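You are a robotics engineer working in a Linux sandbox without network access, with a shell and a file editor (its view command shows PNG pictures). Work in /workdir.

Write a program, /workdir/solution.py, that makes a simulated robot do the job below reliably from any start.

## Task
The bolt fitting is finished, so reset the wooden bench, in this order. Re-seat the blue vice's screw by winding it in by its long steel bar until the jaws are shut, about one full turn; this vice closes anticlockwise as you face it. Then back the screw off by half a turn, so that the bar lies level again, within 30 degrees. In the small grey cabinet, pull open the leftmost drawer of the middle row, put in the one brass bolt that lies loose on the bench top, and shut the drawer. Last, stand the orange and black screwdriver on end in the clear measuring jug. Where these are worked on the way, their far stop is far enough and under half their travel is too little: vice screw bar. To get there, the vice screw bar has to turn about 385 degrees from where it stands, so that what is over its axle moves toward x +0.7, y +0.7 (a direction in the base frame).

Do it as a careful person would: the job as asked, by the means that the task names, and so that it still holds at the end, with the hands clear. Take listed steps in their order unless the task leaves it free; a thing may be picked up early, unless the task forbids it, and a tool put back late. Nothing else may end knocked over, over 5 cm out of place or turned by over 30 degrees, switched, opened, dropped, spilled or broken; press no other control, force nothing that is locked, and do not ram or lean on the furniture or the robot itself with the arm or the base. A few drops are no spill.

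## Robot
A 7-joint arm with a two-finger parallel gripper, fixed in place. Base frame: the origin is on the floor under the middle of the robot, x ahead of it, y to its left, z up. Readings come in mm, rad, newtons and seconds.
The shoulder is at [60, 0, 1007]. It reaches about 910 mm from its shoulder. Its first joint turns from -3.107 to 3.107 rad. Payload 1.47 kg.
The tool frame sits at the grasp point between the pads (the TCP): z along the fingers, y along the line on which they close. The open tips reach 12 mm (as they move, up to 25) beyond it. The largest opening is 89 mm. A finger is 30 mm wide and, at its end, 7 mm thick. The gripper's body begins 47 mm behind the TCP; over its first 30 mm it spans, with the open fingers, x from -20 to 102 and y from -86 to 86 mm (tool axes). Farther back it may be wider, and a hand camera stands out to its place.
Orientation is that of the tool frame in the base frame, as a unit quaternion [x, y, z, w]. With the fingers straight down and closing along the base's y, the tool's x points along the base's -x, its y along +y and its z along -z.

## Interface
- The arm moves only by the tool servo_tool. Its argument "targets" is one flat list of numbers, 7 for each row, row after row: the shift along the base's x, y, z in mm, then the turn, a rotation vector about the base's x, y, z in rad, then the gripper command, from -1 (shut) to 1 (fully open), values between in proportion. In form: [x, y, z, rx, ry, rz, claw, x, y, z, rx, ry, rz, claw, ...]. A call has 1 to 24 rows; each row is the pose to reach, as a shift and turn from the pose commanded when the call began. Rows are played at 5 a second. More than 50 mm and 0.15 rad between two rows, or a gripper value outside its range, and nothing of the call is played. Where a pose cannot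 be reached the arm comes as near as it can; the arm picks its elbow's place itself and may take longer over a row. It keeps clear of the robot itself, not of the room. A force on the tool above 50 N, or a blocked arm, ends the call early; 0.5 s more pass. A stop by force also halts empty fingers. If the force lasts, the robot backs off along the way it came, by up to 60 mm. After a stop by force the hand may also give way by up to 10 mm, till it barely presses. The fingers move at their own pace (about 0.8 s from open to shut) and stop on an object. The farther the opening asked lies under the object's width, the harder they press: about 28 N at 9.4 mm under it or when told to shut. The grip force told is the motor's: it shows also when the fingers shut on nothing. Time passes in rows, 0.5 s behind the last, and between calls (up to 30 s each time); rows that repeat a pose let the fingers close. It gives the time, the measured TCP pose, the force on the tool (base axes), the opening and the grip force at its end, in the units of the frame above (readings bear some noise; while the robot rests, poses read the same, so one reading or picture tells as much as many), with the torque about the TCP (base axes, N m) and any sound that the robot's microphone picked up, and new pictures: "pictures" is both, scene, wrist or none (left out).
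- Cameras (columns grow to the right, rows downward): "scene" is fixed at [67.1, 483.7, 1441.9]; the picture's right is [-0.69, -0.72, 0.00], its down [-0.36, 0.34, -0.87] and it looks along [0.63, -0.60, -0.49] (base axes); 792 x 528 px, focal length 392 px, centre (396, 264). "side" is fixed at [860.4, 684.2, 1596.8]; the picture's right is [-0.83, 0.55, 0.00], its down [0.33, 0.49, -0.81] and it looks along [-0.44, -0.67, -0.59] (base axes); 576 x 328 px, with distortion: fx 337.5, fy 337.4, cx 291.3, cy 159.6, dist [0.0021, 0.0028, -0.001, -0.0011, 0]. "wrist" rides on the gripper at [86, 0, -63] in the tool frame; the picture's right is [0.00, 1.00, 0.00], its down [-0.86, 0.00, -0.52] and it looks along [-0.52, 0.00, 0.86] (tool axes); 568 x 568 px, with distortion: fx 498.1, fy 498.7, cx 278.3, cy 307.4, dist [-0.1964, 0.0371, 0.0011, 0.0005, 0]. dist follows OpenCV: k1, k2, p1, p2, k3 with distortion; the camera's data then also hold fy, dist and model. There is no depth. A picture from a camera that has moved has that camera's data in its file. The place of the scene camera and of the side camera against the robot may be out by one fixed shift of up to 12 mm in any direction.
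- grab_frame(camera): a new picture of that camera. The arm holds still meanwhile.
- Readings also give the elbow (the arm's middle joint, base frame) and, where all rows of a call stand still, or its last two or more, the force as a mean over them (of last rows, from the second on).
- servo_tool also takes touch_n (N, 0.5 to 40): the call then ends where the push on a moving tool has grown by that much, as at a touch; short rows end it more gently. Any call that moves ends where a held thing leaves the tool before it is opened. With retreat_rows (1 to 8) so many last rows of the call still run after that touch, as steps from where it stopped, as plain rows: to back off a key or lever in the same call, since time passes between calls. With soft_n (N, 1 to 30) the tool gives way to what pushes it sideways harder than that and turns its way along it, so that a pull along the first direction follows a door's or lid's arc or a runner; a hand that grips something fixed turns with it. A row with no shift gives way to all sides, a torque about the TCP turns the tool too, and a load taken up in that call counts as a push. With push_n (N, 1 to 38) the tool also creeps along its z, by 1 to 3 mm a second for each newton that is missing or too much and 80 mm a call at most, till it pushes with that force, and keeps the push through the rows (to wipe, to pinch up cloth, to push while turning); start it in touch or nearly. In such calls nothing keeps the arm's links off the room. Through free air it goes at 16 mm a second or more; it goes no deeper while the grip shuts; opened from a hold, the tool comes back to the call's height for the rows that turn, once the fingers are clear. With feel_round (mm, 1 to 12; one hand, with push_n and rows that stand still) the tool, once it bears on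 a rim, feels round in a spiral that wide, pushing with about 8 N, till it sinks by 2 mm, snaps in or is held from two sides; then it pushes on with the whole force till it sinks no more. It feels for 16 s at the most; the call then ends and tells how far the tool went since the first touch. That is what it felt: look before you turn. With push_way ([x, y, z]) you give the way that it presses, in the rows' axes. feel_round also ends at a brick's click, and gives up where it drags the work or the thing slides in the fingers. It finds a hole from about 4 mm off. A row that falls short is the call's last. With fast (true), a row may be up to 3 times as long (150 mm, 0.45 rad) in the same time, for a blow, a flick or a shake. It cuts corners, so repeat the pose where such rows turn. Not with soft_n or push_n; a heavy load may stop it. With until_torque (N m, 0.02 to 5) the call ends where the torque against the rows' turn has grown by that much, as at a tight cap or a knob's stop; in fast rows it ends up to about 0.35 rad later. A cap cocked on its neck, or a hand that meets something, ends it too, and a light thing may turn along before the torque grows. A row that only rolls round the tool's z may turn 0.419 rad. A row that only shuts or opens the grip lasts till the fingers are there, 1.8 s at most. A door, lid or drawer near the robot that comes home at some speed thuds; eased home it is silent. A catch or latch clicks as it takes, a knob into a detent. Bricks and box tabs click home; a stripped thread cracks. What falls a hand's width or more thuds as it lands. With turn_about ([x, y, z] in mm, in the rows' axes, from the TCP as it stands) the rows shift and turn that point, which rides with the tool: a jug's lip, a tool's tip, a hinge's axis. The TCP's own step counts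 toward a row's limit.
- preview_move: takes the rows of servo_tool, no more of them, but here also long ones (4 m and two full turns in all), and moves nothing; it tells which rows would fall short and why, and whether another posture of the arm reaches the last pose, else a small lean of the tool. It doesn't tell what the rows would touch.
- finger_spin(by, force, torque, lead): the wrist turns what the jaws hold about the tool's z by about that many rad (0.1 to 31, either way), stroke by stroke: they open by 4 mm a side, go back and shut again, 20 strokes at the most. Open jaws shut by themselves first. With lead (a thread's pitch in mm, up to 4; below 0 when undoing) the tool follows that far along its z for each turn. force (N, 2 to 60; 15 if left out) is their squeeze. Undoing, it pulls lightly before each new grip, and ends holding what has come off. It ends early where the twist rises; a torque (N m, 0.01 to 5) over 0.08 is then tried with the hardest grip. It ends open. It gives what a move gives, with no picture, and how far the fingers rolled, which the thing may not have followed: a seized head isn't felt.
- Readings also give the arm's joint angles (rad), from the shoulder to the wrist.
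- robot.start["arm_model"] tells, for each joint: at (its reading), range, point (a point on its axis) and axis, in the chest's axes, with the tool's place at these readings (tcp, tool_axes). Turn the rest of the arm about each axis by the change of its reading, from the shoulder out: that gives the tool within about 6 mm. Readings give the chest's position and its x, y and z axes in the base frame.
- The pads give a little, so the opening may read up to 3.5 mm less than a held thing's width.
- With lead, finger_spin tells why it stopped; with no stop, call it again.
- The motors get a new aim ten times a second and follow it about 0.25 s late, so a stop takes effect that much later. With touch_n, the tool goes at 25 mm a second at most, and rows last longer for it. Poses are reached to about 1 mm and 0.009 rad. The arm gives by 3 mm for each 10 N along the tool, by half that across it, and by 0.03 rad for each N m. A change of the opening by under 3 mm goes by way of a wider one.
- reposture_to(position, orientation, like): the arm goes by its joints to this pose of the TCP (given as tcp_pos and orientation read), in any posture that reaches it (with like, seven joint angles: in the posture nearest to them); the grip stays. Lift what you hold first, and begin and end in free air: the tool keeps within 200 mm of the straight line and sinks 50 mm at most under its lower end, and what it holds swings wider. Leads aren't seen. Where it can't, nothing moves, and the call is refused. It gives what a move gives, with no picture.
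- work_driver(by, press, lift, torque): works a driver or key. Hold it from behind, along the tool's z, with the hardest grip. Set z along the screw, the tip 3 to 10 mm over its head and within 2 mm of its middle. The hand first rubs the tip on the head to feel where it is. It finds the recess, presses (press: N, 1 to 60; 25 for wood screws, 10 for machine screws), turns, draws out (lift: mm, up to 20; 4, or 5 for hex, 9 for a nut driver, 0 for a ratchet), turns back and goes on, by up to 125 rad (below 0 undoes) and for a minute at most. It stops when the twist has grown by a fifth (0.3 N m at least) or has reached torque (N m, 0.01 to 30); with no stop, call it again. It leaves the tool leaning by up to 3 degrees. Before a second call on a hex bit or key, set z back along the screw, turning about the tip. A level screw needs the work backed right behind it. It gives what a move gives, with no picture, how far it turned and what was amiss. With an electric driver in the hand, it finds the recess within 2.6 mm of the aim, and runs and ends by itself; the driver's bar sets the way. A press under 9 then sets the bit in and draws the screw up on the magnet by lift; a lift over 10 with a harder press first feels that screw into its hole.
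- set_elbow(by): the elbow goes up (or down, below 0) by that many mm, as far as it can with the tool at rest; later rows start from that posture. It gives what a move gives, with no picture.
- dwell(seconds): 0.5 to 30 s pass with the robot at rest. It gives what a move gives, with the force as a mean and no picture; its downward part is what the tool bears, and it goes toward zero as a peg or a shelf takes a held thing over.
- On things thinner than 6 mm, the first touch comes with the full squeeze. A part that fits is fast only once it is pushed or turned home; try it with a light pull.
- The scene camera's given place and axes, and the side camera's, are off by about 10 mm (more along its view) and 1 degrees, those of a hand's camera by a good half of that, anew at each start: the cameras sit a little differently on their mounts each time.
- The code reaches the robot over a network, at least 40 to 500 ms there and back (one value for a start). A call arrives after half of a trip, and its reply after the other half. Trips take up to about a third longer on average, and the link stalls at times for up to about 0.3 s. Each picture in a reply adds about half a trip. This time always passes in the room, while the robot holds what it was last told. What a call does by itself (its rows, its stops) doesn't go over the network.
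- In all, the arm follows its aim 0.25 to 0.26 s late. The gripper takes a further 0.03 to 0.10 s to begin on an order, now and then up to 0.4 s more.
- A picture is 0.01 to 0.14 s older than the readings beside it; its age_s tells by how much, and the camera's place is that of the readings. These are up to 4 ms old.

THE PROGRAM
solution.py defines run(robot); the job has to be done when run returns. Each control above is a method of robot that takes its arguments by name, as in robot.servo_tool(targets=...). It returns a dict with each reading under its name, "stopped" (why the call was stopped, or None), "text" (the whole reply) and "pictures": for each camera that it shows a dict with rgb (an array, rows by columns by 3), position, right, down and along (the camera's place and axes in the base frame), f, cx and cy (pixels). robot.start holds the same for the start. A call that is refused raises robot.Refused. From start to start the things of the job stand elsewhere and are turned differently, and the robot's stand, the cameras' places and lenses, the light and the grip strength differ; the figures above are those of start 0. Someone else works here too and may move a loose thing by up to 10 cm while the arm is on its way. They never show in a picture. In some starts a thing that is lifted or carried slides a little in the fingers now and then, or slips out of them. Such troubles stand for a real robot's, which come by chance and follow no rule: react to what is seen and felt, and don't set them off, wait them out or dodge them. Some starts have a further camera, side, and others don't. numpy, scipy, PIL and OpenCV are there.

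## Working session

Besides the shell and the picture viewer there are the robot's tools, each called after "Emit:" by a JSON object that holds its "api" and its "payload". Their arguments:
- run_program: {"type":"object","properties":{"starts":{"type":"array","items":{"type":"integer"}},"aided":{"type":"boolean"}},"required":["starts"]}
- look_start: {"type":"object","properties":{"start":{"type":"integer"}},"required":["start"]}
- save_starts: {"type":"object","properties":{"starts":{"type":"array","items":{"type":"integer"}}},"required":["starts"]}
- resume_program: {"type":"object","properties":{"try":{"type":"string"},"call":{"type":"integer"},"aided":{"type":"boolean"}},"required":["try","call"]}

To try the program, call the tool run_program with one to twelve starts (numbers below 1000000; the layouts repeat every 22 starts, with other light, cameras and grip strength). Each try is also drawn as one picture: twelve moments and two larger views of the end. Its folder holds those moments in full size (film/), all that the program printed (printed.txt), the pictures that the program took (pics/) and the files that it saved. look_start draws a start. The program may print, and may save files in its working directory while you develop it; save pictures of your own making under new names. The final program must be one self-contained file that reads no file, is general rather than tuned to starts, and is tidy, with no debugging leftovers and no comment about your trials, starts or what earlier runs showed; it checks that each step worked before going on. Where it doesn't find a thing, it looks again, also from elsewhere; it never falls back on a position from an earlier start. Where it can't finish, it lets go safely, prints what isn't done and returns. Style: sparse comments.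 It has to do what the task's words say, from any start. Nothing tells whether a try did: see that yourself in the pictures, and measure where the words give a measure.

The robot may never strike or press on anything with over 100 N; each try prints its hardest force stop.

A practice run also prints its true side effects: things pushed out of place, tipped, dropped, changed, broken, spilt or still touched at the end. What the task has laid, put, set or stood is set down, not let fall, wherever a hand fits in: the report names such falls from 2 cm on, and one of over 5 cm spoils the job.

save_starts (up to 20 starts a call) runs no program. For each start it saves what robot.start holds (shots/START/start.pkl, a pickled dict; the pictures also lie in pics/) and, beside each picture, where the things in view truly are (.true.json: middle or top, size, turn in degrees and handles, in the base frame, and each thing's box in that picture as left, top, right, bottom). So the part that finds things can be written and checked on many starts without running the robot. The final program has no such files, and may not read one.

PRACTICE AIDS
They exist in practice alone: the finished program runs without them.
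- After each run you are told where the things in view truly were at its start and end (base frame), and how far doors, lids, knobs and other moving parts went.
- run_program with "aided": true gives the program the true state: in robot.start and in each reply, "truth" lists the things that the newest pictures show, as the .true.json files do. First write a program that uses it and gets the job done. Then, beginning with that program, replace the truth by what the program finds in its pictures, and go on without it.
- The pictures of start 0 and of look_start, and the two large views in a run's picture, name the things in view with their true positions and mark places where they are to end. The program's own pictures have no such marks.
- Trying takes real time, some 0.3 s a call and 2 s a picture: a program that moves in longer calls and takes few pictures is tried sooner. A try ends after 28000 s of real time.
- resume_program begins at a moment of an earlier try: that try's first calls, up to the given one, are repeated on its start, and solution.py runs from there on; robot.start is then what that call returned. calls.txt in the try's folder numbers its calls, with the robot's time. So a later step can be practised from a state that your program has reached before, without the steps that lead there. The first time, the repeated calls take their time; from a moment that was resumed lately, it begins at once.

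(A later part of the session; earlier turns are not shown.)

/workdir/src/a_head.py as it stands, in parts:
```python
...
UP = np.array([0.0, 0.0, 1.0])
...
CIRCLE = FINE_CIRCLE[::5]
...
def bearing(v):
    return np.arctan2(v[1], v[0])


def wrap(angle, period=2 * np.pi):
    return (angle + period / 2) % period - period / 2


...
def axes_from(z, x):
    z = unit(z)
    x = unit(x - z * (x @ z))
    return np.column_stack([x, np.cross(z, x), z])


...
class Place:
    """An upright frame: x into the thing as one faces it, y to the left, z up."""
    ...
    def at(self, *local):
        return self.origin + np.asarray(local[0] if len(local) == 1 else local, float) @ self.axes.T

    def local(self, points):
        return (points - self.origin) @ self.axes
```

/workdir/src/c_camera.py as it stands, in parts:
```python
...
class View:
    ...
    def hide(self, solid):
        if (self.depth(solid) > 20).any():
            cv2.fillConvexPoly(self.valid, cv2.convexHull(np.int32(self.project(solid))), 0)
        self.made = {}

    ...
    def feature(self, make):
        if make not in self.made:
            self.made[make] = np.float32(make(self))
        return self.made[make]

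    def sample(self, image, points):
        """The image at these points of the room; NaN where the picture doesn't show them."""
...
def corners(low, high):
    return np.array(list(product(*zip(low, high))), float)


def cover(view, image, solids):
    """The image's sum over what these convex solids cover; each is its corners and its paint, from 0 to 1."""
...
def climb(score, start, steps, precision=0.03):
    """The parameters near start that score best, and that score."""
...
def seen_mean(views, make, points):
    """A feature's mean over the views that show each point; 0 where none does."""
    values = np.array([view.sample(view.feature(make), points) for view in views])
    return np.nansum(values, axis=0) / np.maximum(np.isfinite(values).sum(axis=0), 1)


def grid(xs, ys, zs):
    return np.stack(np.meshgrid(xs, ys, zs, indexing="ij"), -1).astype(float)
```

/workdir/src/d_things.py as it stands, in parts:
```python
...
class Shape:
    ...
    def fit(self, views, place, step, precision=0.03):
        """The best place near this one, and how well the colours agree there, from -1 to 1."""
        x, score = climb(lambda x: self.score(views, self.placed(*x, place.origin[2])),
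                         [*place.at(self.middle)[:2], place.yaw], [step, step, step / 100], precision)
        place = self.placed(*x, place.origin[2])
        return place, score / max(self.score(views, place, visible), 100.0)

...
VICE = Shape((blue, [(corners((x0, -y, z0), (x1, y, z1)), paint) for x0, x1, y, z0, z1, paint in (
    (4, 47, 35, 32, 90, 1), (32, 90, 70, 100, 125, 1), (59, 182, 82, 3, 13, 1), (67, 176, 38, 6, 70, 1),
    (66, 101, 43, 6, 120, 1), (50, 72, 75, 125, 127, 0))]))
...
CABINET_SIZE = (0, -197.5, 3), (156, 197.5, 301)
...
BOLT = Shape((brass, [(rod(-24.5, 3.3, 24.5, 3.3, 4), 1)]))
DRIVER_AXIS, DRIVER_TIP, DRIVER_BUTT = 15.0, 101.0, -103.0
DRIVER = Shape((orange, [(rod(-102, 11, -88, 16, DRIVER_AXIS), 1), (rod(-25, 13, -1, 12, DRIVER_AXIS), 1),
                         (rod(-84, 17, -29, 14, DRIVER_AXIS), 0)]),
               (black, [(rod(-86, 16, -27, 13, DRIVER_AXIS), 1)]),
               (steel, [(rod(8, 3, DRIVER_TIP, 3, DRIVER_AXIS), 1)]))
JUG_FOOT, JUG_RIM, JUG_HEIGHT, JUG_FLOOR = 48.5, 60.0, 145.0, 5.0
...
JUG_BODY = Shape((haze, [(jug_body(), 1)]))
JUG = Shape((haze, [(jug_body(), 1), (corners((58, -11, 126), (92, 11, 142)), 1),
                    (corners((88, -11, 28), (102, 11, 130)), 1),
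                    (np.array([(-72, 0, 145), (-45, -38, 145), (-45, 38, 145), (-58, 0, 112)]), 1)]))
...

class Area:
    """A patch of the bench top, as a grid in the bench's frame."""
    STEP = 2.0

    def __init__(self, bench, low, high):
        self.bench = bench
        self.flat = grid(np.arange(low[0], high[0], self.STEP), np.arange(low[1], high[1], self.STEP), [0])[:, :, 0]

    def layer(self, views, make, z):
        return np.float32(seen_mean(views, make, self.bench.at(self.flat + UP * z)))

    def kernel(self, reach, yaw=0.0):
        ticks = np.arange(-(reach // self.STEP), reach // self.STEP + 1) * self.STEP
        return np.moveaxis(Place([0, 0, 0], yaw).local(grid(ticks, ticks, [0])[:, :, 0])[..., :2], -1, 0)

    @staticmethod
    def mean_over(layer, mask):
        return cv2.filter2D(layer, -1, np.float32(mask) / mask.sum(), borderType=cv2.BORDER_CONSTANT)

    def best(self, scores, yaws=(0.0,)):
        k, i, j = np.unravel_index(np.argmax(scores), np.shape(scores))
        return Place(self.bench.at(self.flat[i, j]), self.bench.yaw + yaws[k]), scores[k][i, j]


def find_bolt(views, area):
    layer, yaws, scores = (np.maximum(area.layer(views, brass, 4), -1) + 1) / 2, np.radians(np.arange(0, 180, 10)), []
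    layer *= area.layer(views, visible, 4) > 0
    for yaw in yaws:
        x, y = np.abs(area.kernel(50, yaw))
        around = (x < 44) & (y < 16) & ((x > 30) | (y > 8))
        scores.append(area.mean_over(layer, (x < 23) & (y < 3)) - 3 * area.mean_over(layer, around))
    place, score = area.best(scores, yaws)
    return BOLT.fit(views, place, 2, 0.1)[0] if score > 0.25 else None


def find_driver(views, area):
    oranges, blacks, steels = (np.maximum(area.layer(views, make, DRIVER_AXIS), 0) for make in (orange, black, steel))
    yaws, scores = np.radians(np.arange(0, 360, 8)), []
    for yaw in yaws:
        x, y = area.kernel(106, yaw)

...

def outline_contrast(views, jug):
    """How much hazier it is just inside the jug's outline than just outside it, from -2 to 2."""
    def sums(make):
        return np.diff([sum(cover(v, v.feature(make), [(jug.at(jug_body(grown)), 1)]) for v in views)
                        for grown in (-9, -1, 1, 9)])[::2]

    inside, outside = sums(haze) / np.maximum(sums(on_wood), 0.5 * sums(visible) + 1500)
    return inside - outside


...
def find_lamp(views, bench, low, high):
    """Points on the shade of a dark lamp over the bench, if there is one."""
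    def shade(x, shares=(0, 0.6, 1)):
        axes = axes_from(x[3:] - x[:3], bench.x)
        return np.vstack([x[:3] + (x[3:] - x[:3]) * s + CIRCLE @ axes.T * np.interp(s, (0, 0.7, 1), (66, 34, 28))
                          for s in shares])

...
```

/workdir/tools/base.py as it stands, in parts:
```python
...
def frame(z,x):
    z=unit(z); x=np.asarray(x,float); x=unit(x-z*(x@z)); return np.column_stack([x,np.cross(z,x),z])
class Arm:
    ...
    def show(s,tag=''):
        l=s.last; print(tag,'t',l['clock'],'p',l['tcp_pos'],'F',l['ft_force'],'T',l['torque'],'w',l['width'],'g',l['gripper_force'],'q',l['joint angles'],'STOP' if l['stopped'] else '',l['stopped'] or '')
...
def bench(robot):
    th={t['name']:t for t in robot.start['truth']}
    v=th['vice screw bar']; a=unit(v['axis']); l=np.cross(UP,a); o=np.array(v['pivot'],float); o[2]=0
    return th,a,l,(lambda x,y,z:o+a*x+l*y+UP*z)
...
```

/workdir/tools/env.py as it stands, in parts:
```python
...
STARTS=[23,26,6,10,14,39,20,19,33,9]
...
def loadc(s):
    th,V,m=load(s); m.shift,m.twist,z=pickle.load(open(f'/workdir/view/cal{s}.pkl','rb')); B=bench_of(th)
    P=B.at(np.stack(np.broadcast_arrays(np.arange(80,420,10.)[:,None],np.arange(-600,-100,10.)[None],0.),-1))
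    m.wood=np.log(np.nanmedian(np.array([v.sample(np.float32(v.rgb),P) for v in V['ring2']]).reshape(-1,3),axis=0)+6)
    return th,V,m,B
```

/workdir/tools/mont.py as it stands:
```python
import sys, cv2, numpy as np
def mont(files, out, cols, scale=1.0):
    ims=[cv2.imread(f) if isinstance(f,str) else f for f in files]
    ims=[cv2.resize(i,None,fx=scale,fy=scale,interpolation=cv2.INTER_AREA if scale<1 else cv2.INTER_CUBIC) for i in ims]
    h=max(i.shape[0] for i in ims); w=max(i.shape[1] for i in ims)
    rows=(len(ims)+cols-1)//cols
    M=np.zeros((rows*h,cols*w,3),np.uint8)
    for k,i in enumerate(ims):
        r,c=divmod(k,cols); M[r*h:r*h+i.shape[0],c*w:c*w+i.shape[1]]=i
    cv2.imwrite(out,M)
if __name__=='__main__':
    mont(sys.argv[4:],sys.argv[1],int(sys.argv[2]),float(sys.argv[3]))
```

View /workdir/view/m1.png

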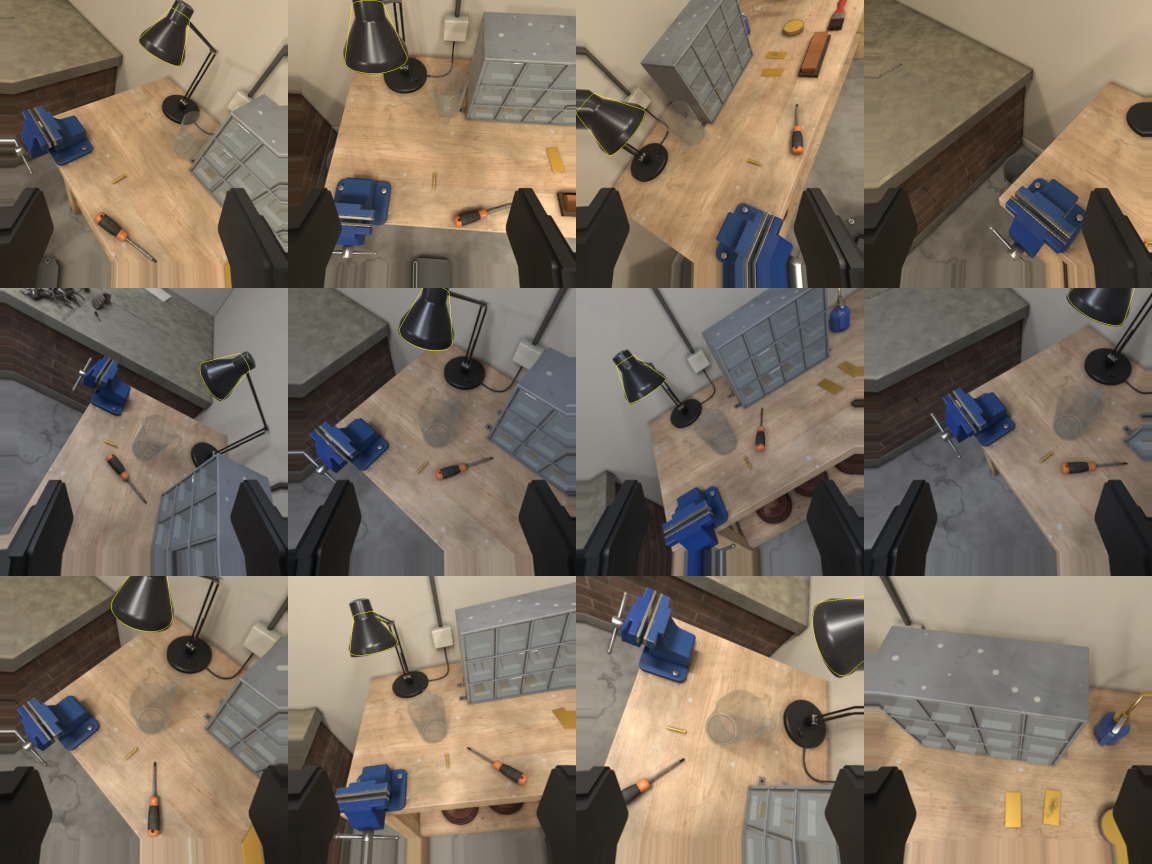

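```bash
cd /workdir; python - <<'E'
s=open('src/d_things.py').read()
i=s.index('class Area'); j=s.index('def outline_contrast')
s=s[:i]+'''class Area:
    """A patch of the bench top, as a grid in the bench's frame."""
    STEP = 2.0

    def __init__(self, bench, low, high):
        self.bench = bench
        self.points = bench.at(grid(*(np.arange(a, b, self.STEP) for a, b in zip(low, high)), [0])[:, :, 0])

    def layer(self, views, make, z):
        return np.float32(seen_mean(views, make, self.points + UP * z))

    def probe(self, layer, cells, yaws, xs, ys):
        """The layer's mean over a pattern of points, for the pattern laid at each cell with each yaw."""
        pattern = grid(xs, ys, [0]).reshape(-1, 3) / self.STEP
        steps = np.rint([Place([0, 0, 0], yaw).at(pattern)[:, :2] for yaw in yaws]).astype(int)
        margin = np.abs(steps).max()
        padded = np.pad(layer, margin)
        return padded.ravel()[((cells + margin) @ [padded.shape[1], 1])[:, None, None] + steps @ [padded.shape[1], 1]].mean(-1)

    def best(self, scores, cells, yaws):
        n, k = np.unravel_index(np.argmax(scores), scores.shape)
        return Place(self.points[tuple(cells[n])], self.bench.yaw + yaws[k]), scores[n, k]


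def find_bolt(views, area):
    layer = (area.layer(views, brass, 4) + area.layer(views, visible, 4)) / 2
    cells, yaws = np.argwhere(layer > 0.3), np.radians(np.arange(0, 180, 7.5))
    if not len(cells):
        return None
    scores = area.probe(layer, cells, yaws, np.linspace(-21, 21, 8), [0]) \\
        - area.probe(layer, cells, yaws, np.linspace(-20, 20, 3), [-14, -10, 10, 14]) * 2 \\
        - area.probe(layer, cells, yaws, [-40, -34, 34, 40], [0])
    place, score = area.best(scores, cells, yaws)
    find_bolt.debug = round(score, 2)
    if score < 0.35:
        return None
    place, share = BOLT.fit(views, place, 2, 0.1)
    find_bolt.debug = round(score, 2), round(share, 2)
    return place


def find_driver(views, area):
    oranges, blacks, steels = (np.maximum(area.layer(views, make, DRIVER_AXIS), 0) for make in (orange, black, steel))
    cells, yaws = np.argwhere(oranges[::2, ::2] > 0.3) * 2, np.radians(np.arange(0, 360, 6))
    if not len(cells):
        return None
    collar, butt, grip, shaft, beside = (area.probe(layer, cells, yaws, xs, ys) for layer, xs, ys in (
        (oranges, (-7, 0, 7), (-7, 7)), (oranges, (-86, -80), (-8, 8)), (blacks, (-65, -45, -25), (-8, 8)),
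        (steels, range(22, 110, 12), [0]), (oranges, (-80, -40, 0), (-30, 30))))
    place, score = area.best(np.cbrt(collar * butt * grip) * (1 + 0.5 * shaft) - beside, cells, yaws)
    if score < 0.3:
        return None
    starts = Place(place.at(13, 0, 0), place.yaw), Place(place.at(-90, 0, 0), place.yaw + np.pi)
    place, share = max((DRIVER.fit(views, start, 4, 0.05) for start in starts), key=lambda f: DRIVER.score(views, f[0]))
    find_driver.debug = round(score, 2), round(share, 2)
    return place if share > 0.35 else None


def find_jug(views, area):
    """The jug's foot, turned toward its handle."""
    ticks = np.arange(-80, 81, area.STEP)
    r, scores, fits = np.hypot(ticks[:, None], ticks), 0, []
    for z in (10, 70, 130):
        radius = np.interp(z, (0, JUG_HEIGHT), (JUG_FOOT, JUG_RIM))
        disc, band = r < radius, (r > radius) & (r < radius + 20)
        scores += cv2.filter2D(area.layer(views, haze, z), -1, disc / disc.sum() - 0.7 * band / band.sum(),
                               borderType=cv2.BORDER_CONSTANT)
    for _ in range(4):
        foot = area.points[np.unravel_index(np.argmax(scores), scores.shape)]
        scores[np.linalg.norm(area.points - foot, axis=-1) < 50] = -9
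        foot = JUG_BODY.fit(views, Place(foot, 0), 10, 0.15)[0].origin
        place = max((Place(foot, yaw) for yaw in np.radians(np.arange(0, 360, 15))), key=lambda p: JUG.score(views, p))
        place = JUG.fit(views, place, 4, 0.1)[0]
        fits.append((outline_contrast(views, place), place))
        if fits[-1][0] > 1.2:
            break
    find_jug.debug = [round(f[0], 2) for f in fits]
    contrast, place = max(fits, key=lambda fit: fit[0])
    return place if contrast > 0.85 else None


def handle_ways(views, jug):
    """Every way in which the jug's handle may point, for all that the views show."""
    places = [Place(jug.origin, jug.yaw + d) for d in np.radians(np.arange(0, 360, 20))]
    scores = np.array([JUG.score(views, place) for place in places])
    return [place for place, score in zip(places, scores) if score >= (scores.max() + np.median(scores)) / 2]


'''+s[j:]
i=s.index('    def shade(x'); 
s=s[:i]+'''    def shade(x, heights=(-40, 25, 65)):
        axes = axes_from(UP + np.r_[np.clip(x[3:], -0.6, 0.6), 0], bench.x)
        return x[:3] + np.vstack([CIRCLE * np.interp(h, (-40, 25, 65), (67, 33, 27)) + UP * h for h in heights]) @ axes.T

    def score(x, make=gloom):
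        return sum(cover(view, view.feature(make), [(shade(x), 1)]) for view in views)

    points = bench.at(grid(*(np.arange(a, b, 16.0) for a, b in zip(low, high)))).reshape(-1, 3)
    votes = np.array([view.sample(view.feature(gloom_spread), points) for view in views])
    votes = np.nansum(np.minimum(votes, 3 * votes), axis=0)
    x = np.r_[points[np.argmax(votes)], 0, 0]
    for step in (20, 8):
        x, best = climb(score, x, [step] * 3 + [step / 150] * 2, 0.1)
    find_lamp.debug = x, votes.max(), best / score(x, visible), shade(x)
    return shade(x, np.linspace(-40, 80, 9)) if votes.max() > 1.2 and best > 0.3 * score(x, visible) else None
'''
open('src/d_things.py','w').write(s)
E
cat > /tmp/t6.py <<'E'
exec(open('/workdir/tools/env.py').read())
def err(p,T,per=2*np.pi): return None if p is None else np.r_[T.local(p.origin)[:2], np.degrees(wrap(p.yaw-T.yaw,per))].round(1)
for s in STARTS+[1]:
    th,V,m,B=loadc(s); t=time.time(); vs=V['ring1']+V['ring2']; C=Place(B.at(432,-520,0),B.yaw)
    r=find_lamp(vs,B,(200,-900,250),(620,150,500)); x,vo,sh,P=find_lamp.debug
    for v in sum(V.values(),[]):
        v.hide(C.at(corners(*CABINET_SIZE))); [v.hide(B.at(p)) for p,_ in VICE.layers[0][1]]
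    A=Area(B,(60,-900),(640,130))
    sd=th['cross screwdriver']; c=np.array(sd['centre'],float); S=Place([*c[:2],840],bearing(c-sd['handles'][0])); T=Place(B.at(197,-219,0),B.yaw)
    print(s,'lamp',B.local(x[:3]).round(),(x[3:]@B.axes[:2,:2]),'sd',err(find_driver(vs,A),S),find_driver.debug,err(find_driver(V['sd'],A),S),find_driver.debug,'bolt',err(find_bolt(vs,A),T,np.pi),find_bolt.debug,err(find_bolt(V['bolt'],A),T,np.pi),find_bolt.debug,round(time.time()-t,1))
    for v in vs: v.hide(T.at(corners((-40,-20,0),(40,20,10)))); v.hide(S.at(corners((-120,-30,0),(120,30,30))))
    find_driver.debug=0
    print('  gone',err(find_bolt(vs,A),T),find_bolt.debug,err(find_driver(vs,A),S),find_driver.debug)
E
time python /tmp/t6.py 2>&1 | grep -v -i "warn\|nanmean" | sed 's/np.float[0-9]*(\([^)]*\))/\1/g; s/array//g; s/  */ /g'
```

```text
23 lamp [401. -82. 368.] [ 0.38 -0.01] sd [ 0. -0.1 0.2] (1.19, 0.65) [ 1. -0.1 -0.6] (1.31, 0.76) bolt [ 0.5 -1. -0.3] (1.0, 0.64) [ 0.3 -1.1 0. ] (1.0, 0.74) 4.2
 gone None 0.21 None 0
26 lamp [401. -81. 372.] [ 0.36 -0.02] sd [ 0.7 0.7 -1.7] (1.3, 0.6) [-0.2 1.5 -0.9] (1.43, 0.82) bolt [2.4 0.9 0.8] (0.9, 0.48) [2.1 1. 0.6] (1.0, 0.66) 2.8
 gone None 0.33 None 0
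6 lamp [402. -80. 370.] [ 0.36 -0. ] sd [-0.9 -1.3 -1. ] (1.1, 0.67) [-0.3 -1.8 -1.3] (1.22, 0.72) bolt [1.8 0.5 1. ] (0.99, 0.59) [1.3 0. 0.2] (1.0, 0.66) 3.3
 gone None 0.28 None 0
10 lamp [404. -80. 368.] [0.37 0.01] sd None 0 [ 1.3 -2.1 -1.4] (1.49, 0.8) bolt [ 2.5 -1.5 0.9] (1.0, 0.65) [ 2.4 -1.6 0.2] (1.0, 0.71) 2.5
 gone [ 447.6 -673.7 141.2] (0.48, 0.39) None 0
14 lamp [400. -80. 369.] [0.37 0.03] sd [-1.1 0.3 -0.1] (1.29, 0.66) [-1.1 -0. 0.1] (1.17, 0.76) bolt [ 0.6 -0.9 0.2] (1.0, 0.65) [ 0.1 -0.7 0.5] (1.0, 0.68) 2.9
 gone [ 438.5 -679.4 126.3] (0.77, 0.75) None 0
39 lamp [402. -81. 369.] [ 0.36 -0.01] sd [2.3 0. 0.6] (1.08, 0.56) [ 1.1 -0.5 -0.9] (1.17, 0.76) bolt [ 1.6 -1.4 0.3] (0.97, 0.58) [ 0.9 -1.3 -0. ] (1.0, 0.72) 3.2
 gone [ 118.9 -642.3 156.1] (0.91, 0.99) None 0
20 lamp [401. -84. 371.] [ 0.36 -0.01] sd [-0.4 -2.1 -1.2] (1.2, 0.74) [-0.2 -2.7 -1.3] (1.37, 0.73) bolt [ 2.5 -1.8 0.8] (0.98, 0.57) [ 1.5 -2. 0.5] (1.0, 0.68) 2.6
 gone None 0.34 None 0
19 lamp [399. -80. 369.] [0.36 0.01] sd [ 1.3 -0.7 -0. ] (1.27, 0.72) [1.6 0.6 2. ] (1.23, 0.72) bolt [-0.2 -1. 0.3] (0.97, 0.61) [-0.7 -0.7 0.2] (1.0, 0.69) 2.8
 gone [ 429.5 -670.2 148. ] (0.78, 0.44) None 0
33 lamp [403. -80. 368.] [ 0.37 -0. ] sd [ 0.9 0.3 -1.5] (1.34, 0.62) [ 0.6 1.4 -0.3] (1.46, 0.79) bolt [ 2.2 -0.1 0.7] (0.99, 0.64) [ 2. -0.3 0.1] (1.0, 0.68) 3.0
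 gone [ -2.4 -500.9 95.2] (0.42, -0.57) None 0
9 lamp [402. -83. 370.] [ 0.36 -0.01] sd [ 1.1 -1. -2.1] (1.3, 0.71) [0.8 0.5 0.2] (1.24, 0.72) bolt [ 2.3 -2. 0.2] (1.0, 0.58) [ 1.9 -2. -0.2] (1.0, 0.64) 3.8
 gone [ 122.3 -397.4 84.3] (0.43, 0.9) None 0
1 lamp [403. -79. 366.] [ 0.4 -0. ] sd [-0.1 0.9 -0.8] (1.34, 0.64) [-0.2 1. -0.7] (1.3, 0.74) bolt [1.7 0.4 0.2] (1.0, 0.68) [ 1.4 0.4 -0.3] (1.0, 0.72) 2.9
 gone None 0.24 None 0
real	0m49.640s
user	0m52.692s
sys	0m2.500s
```

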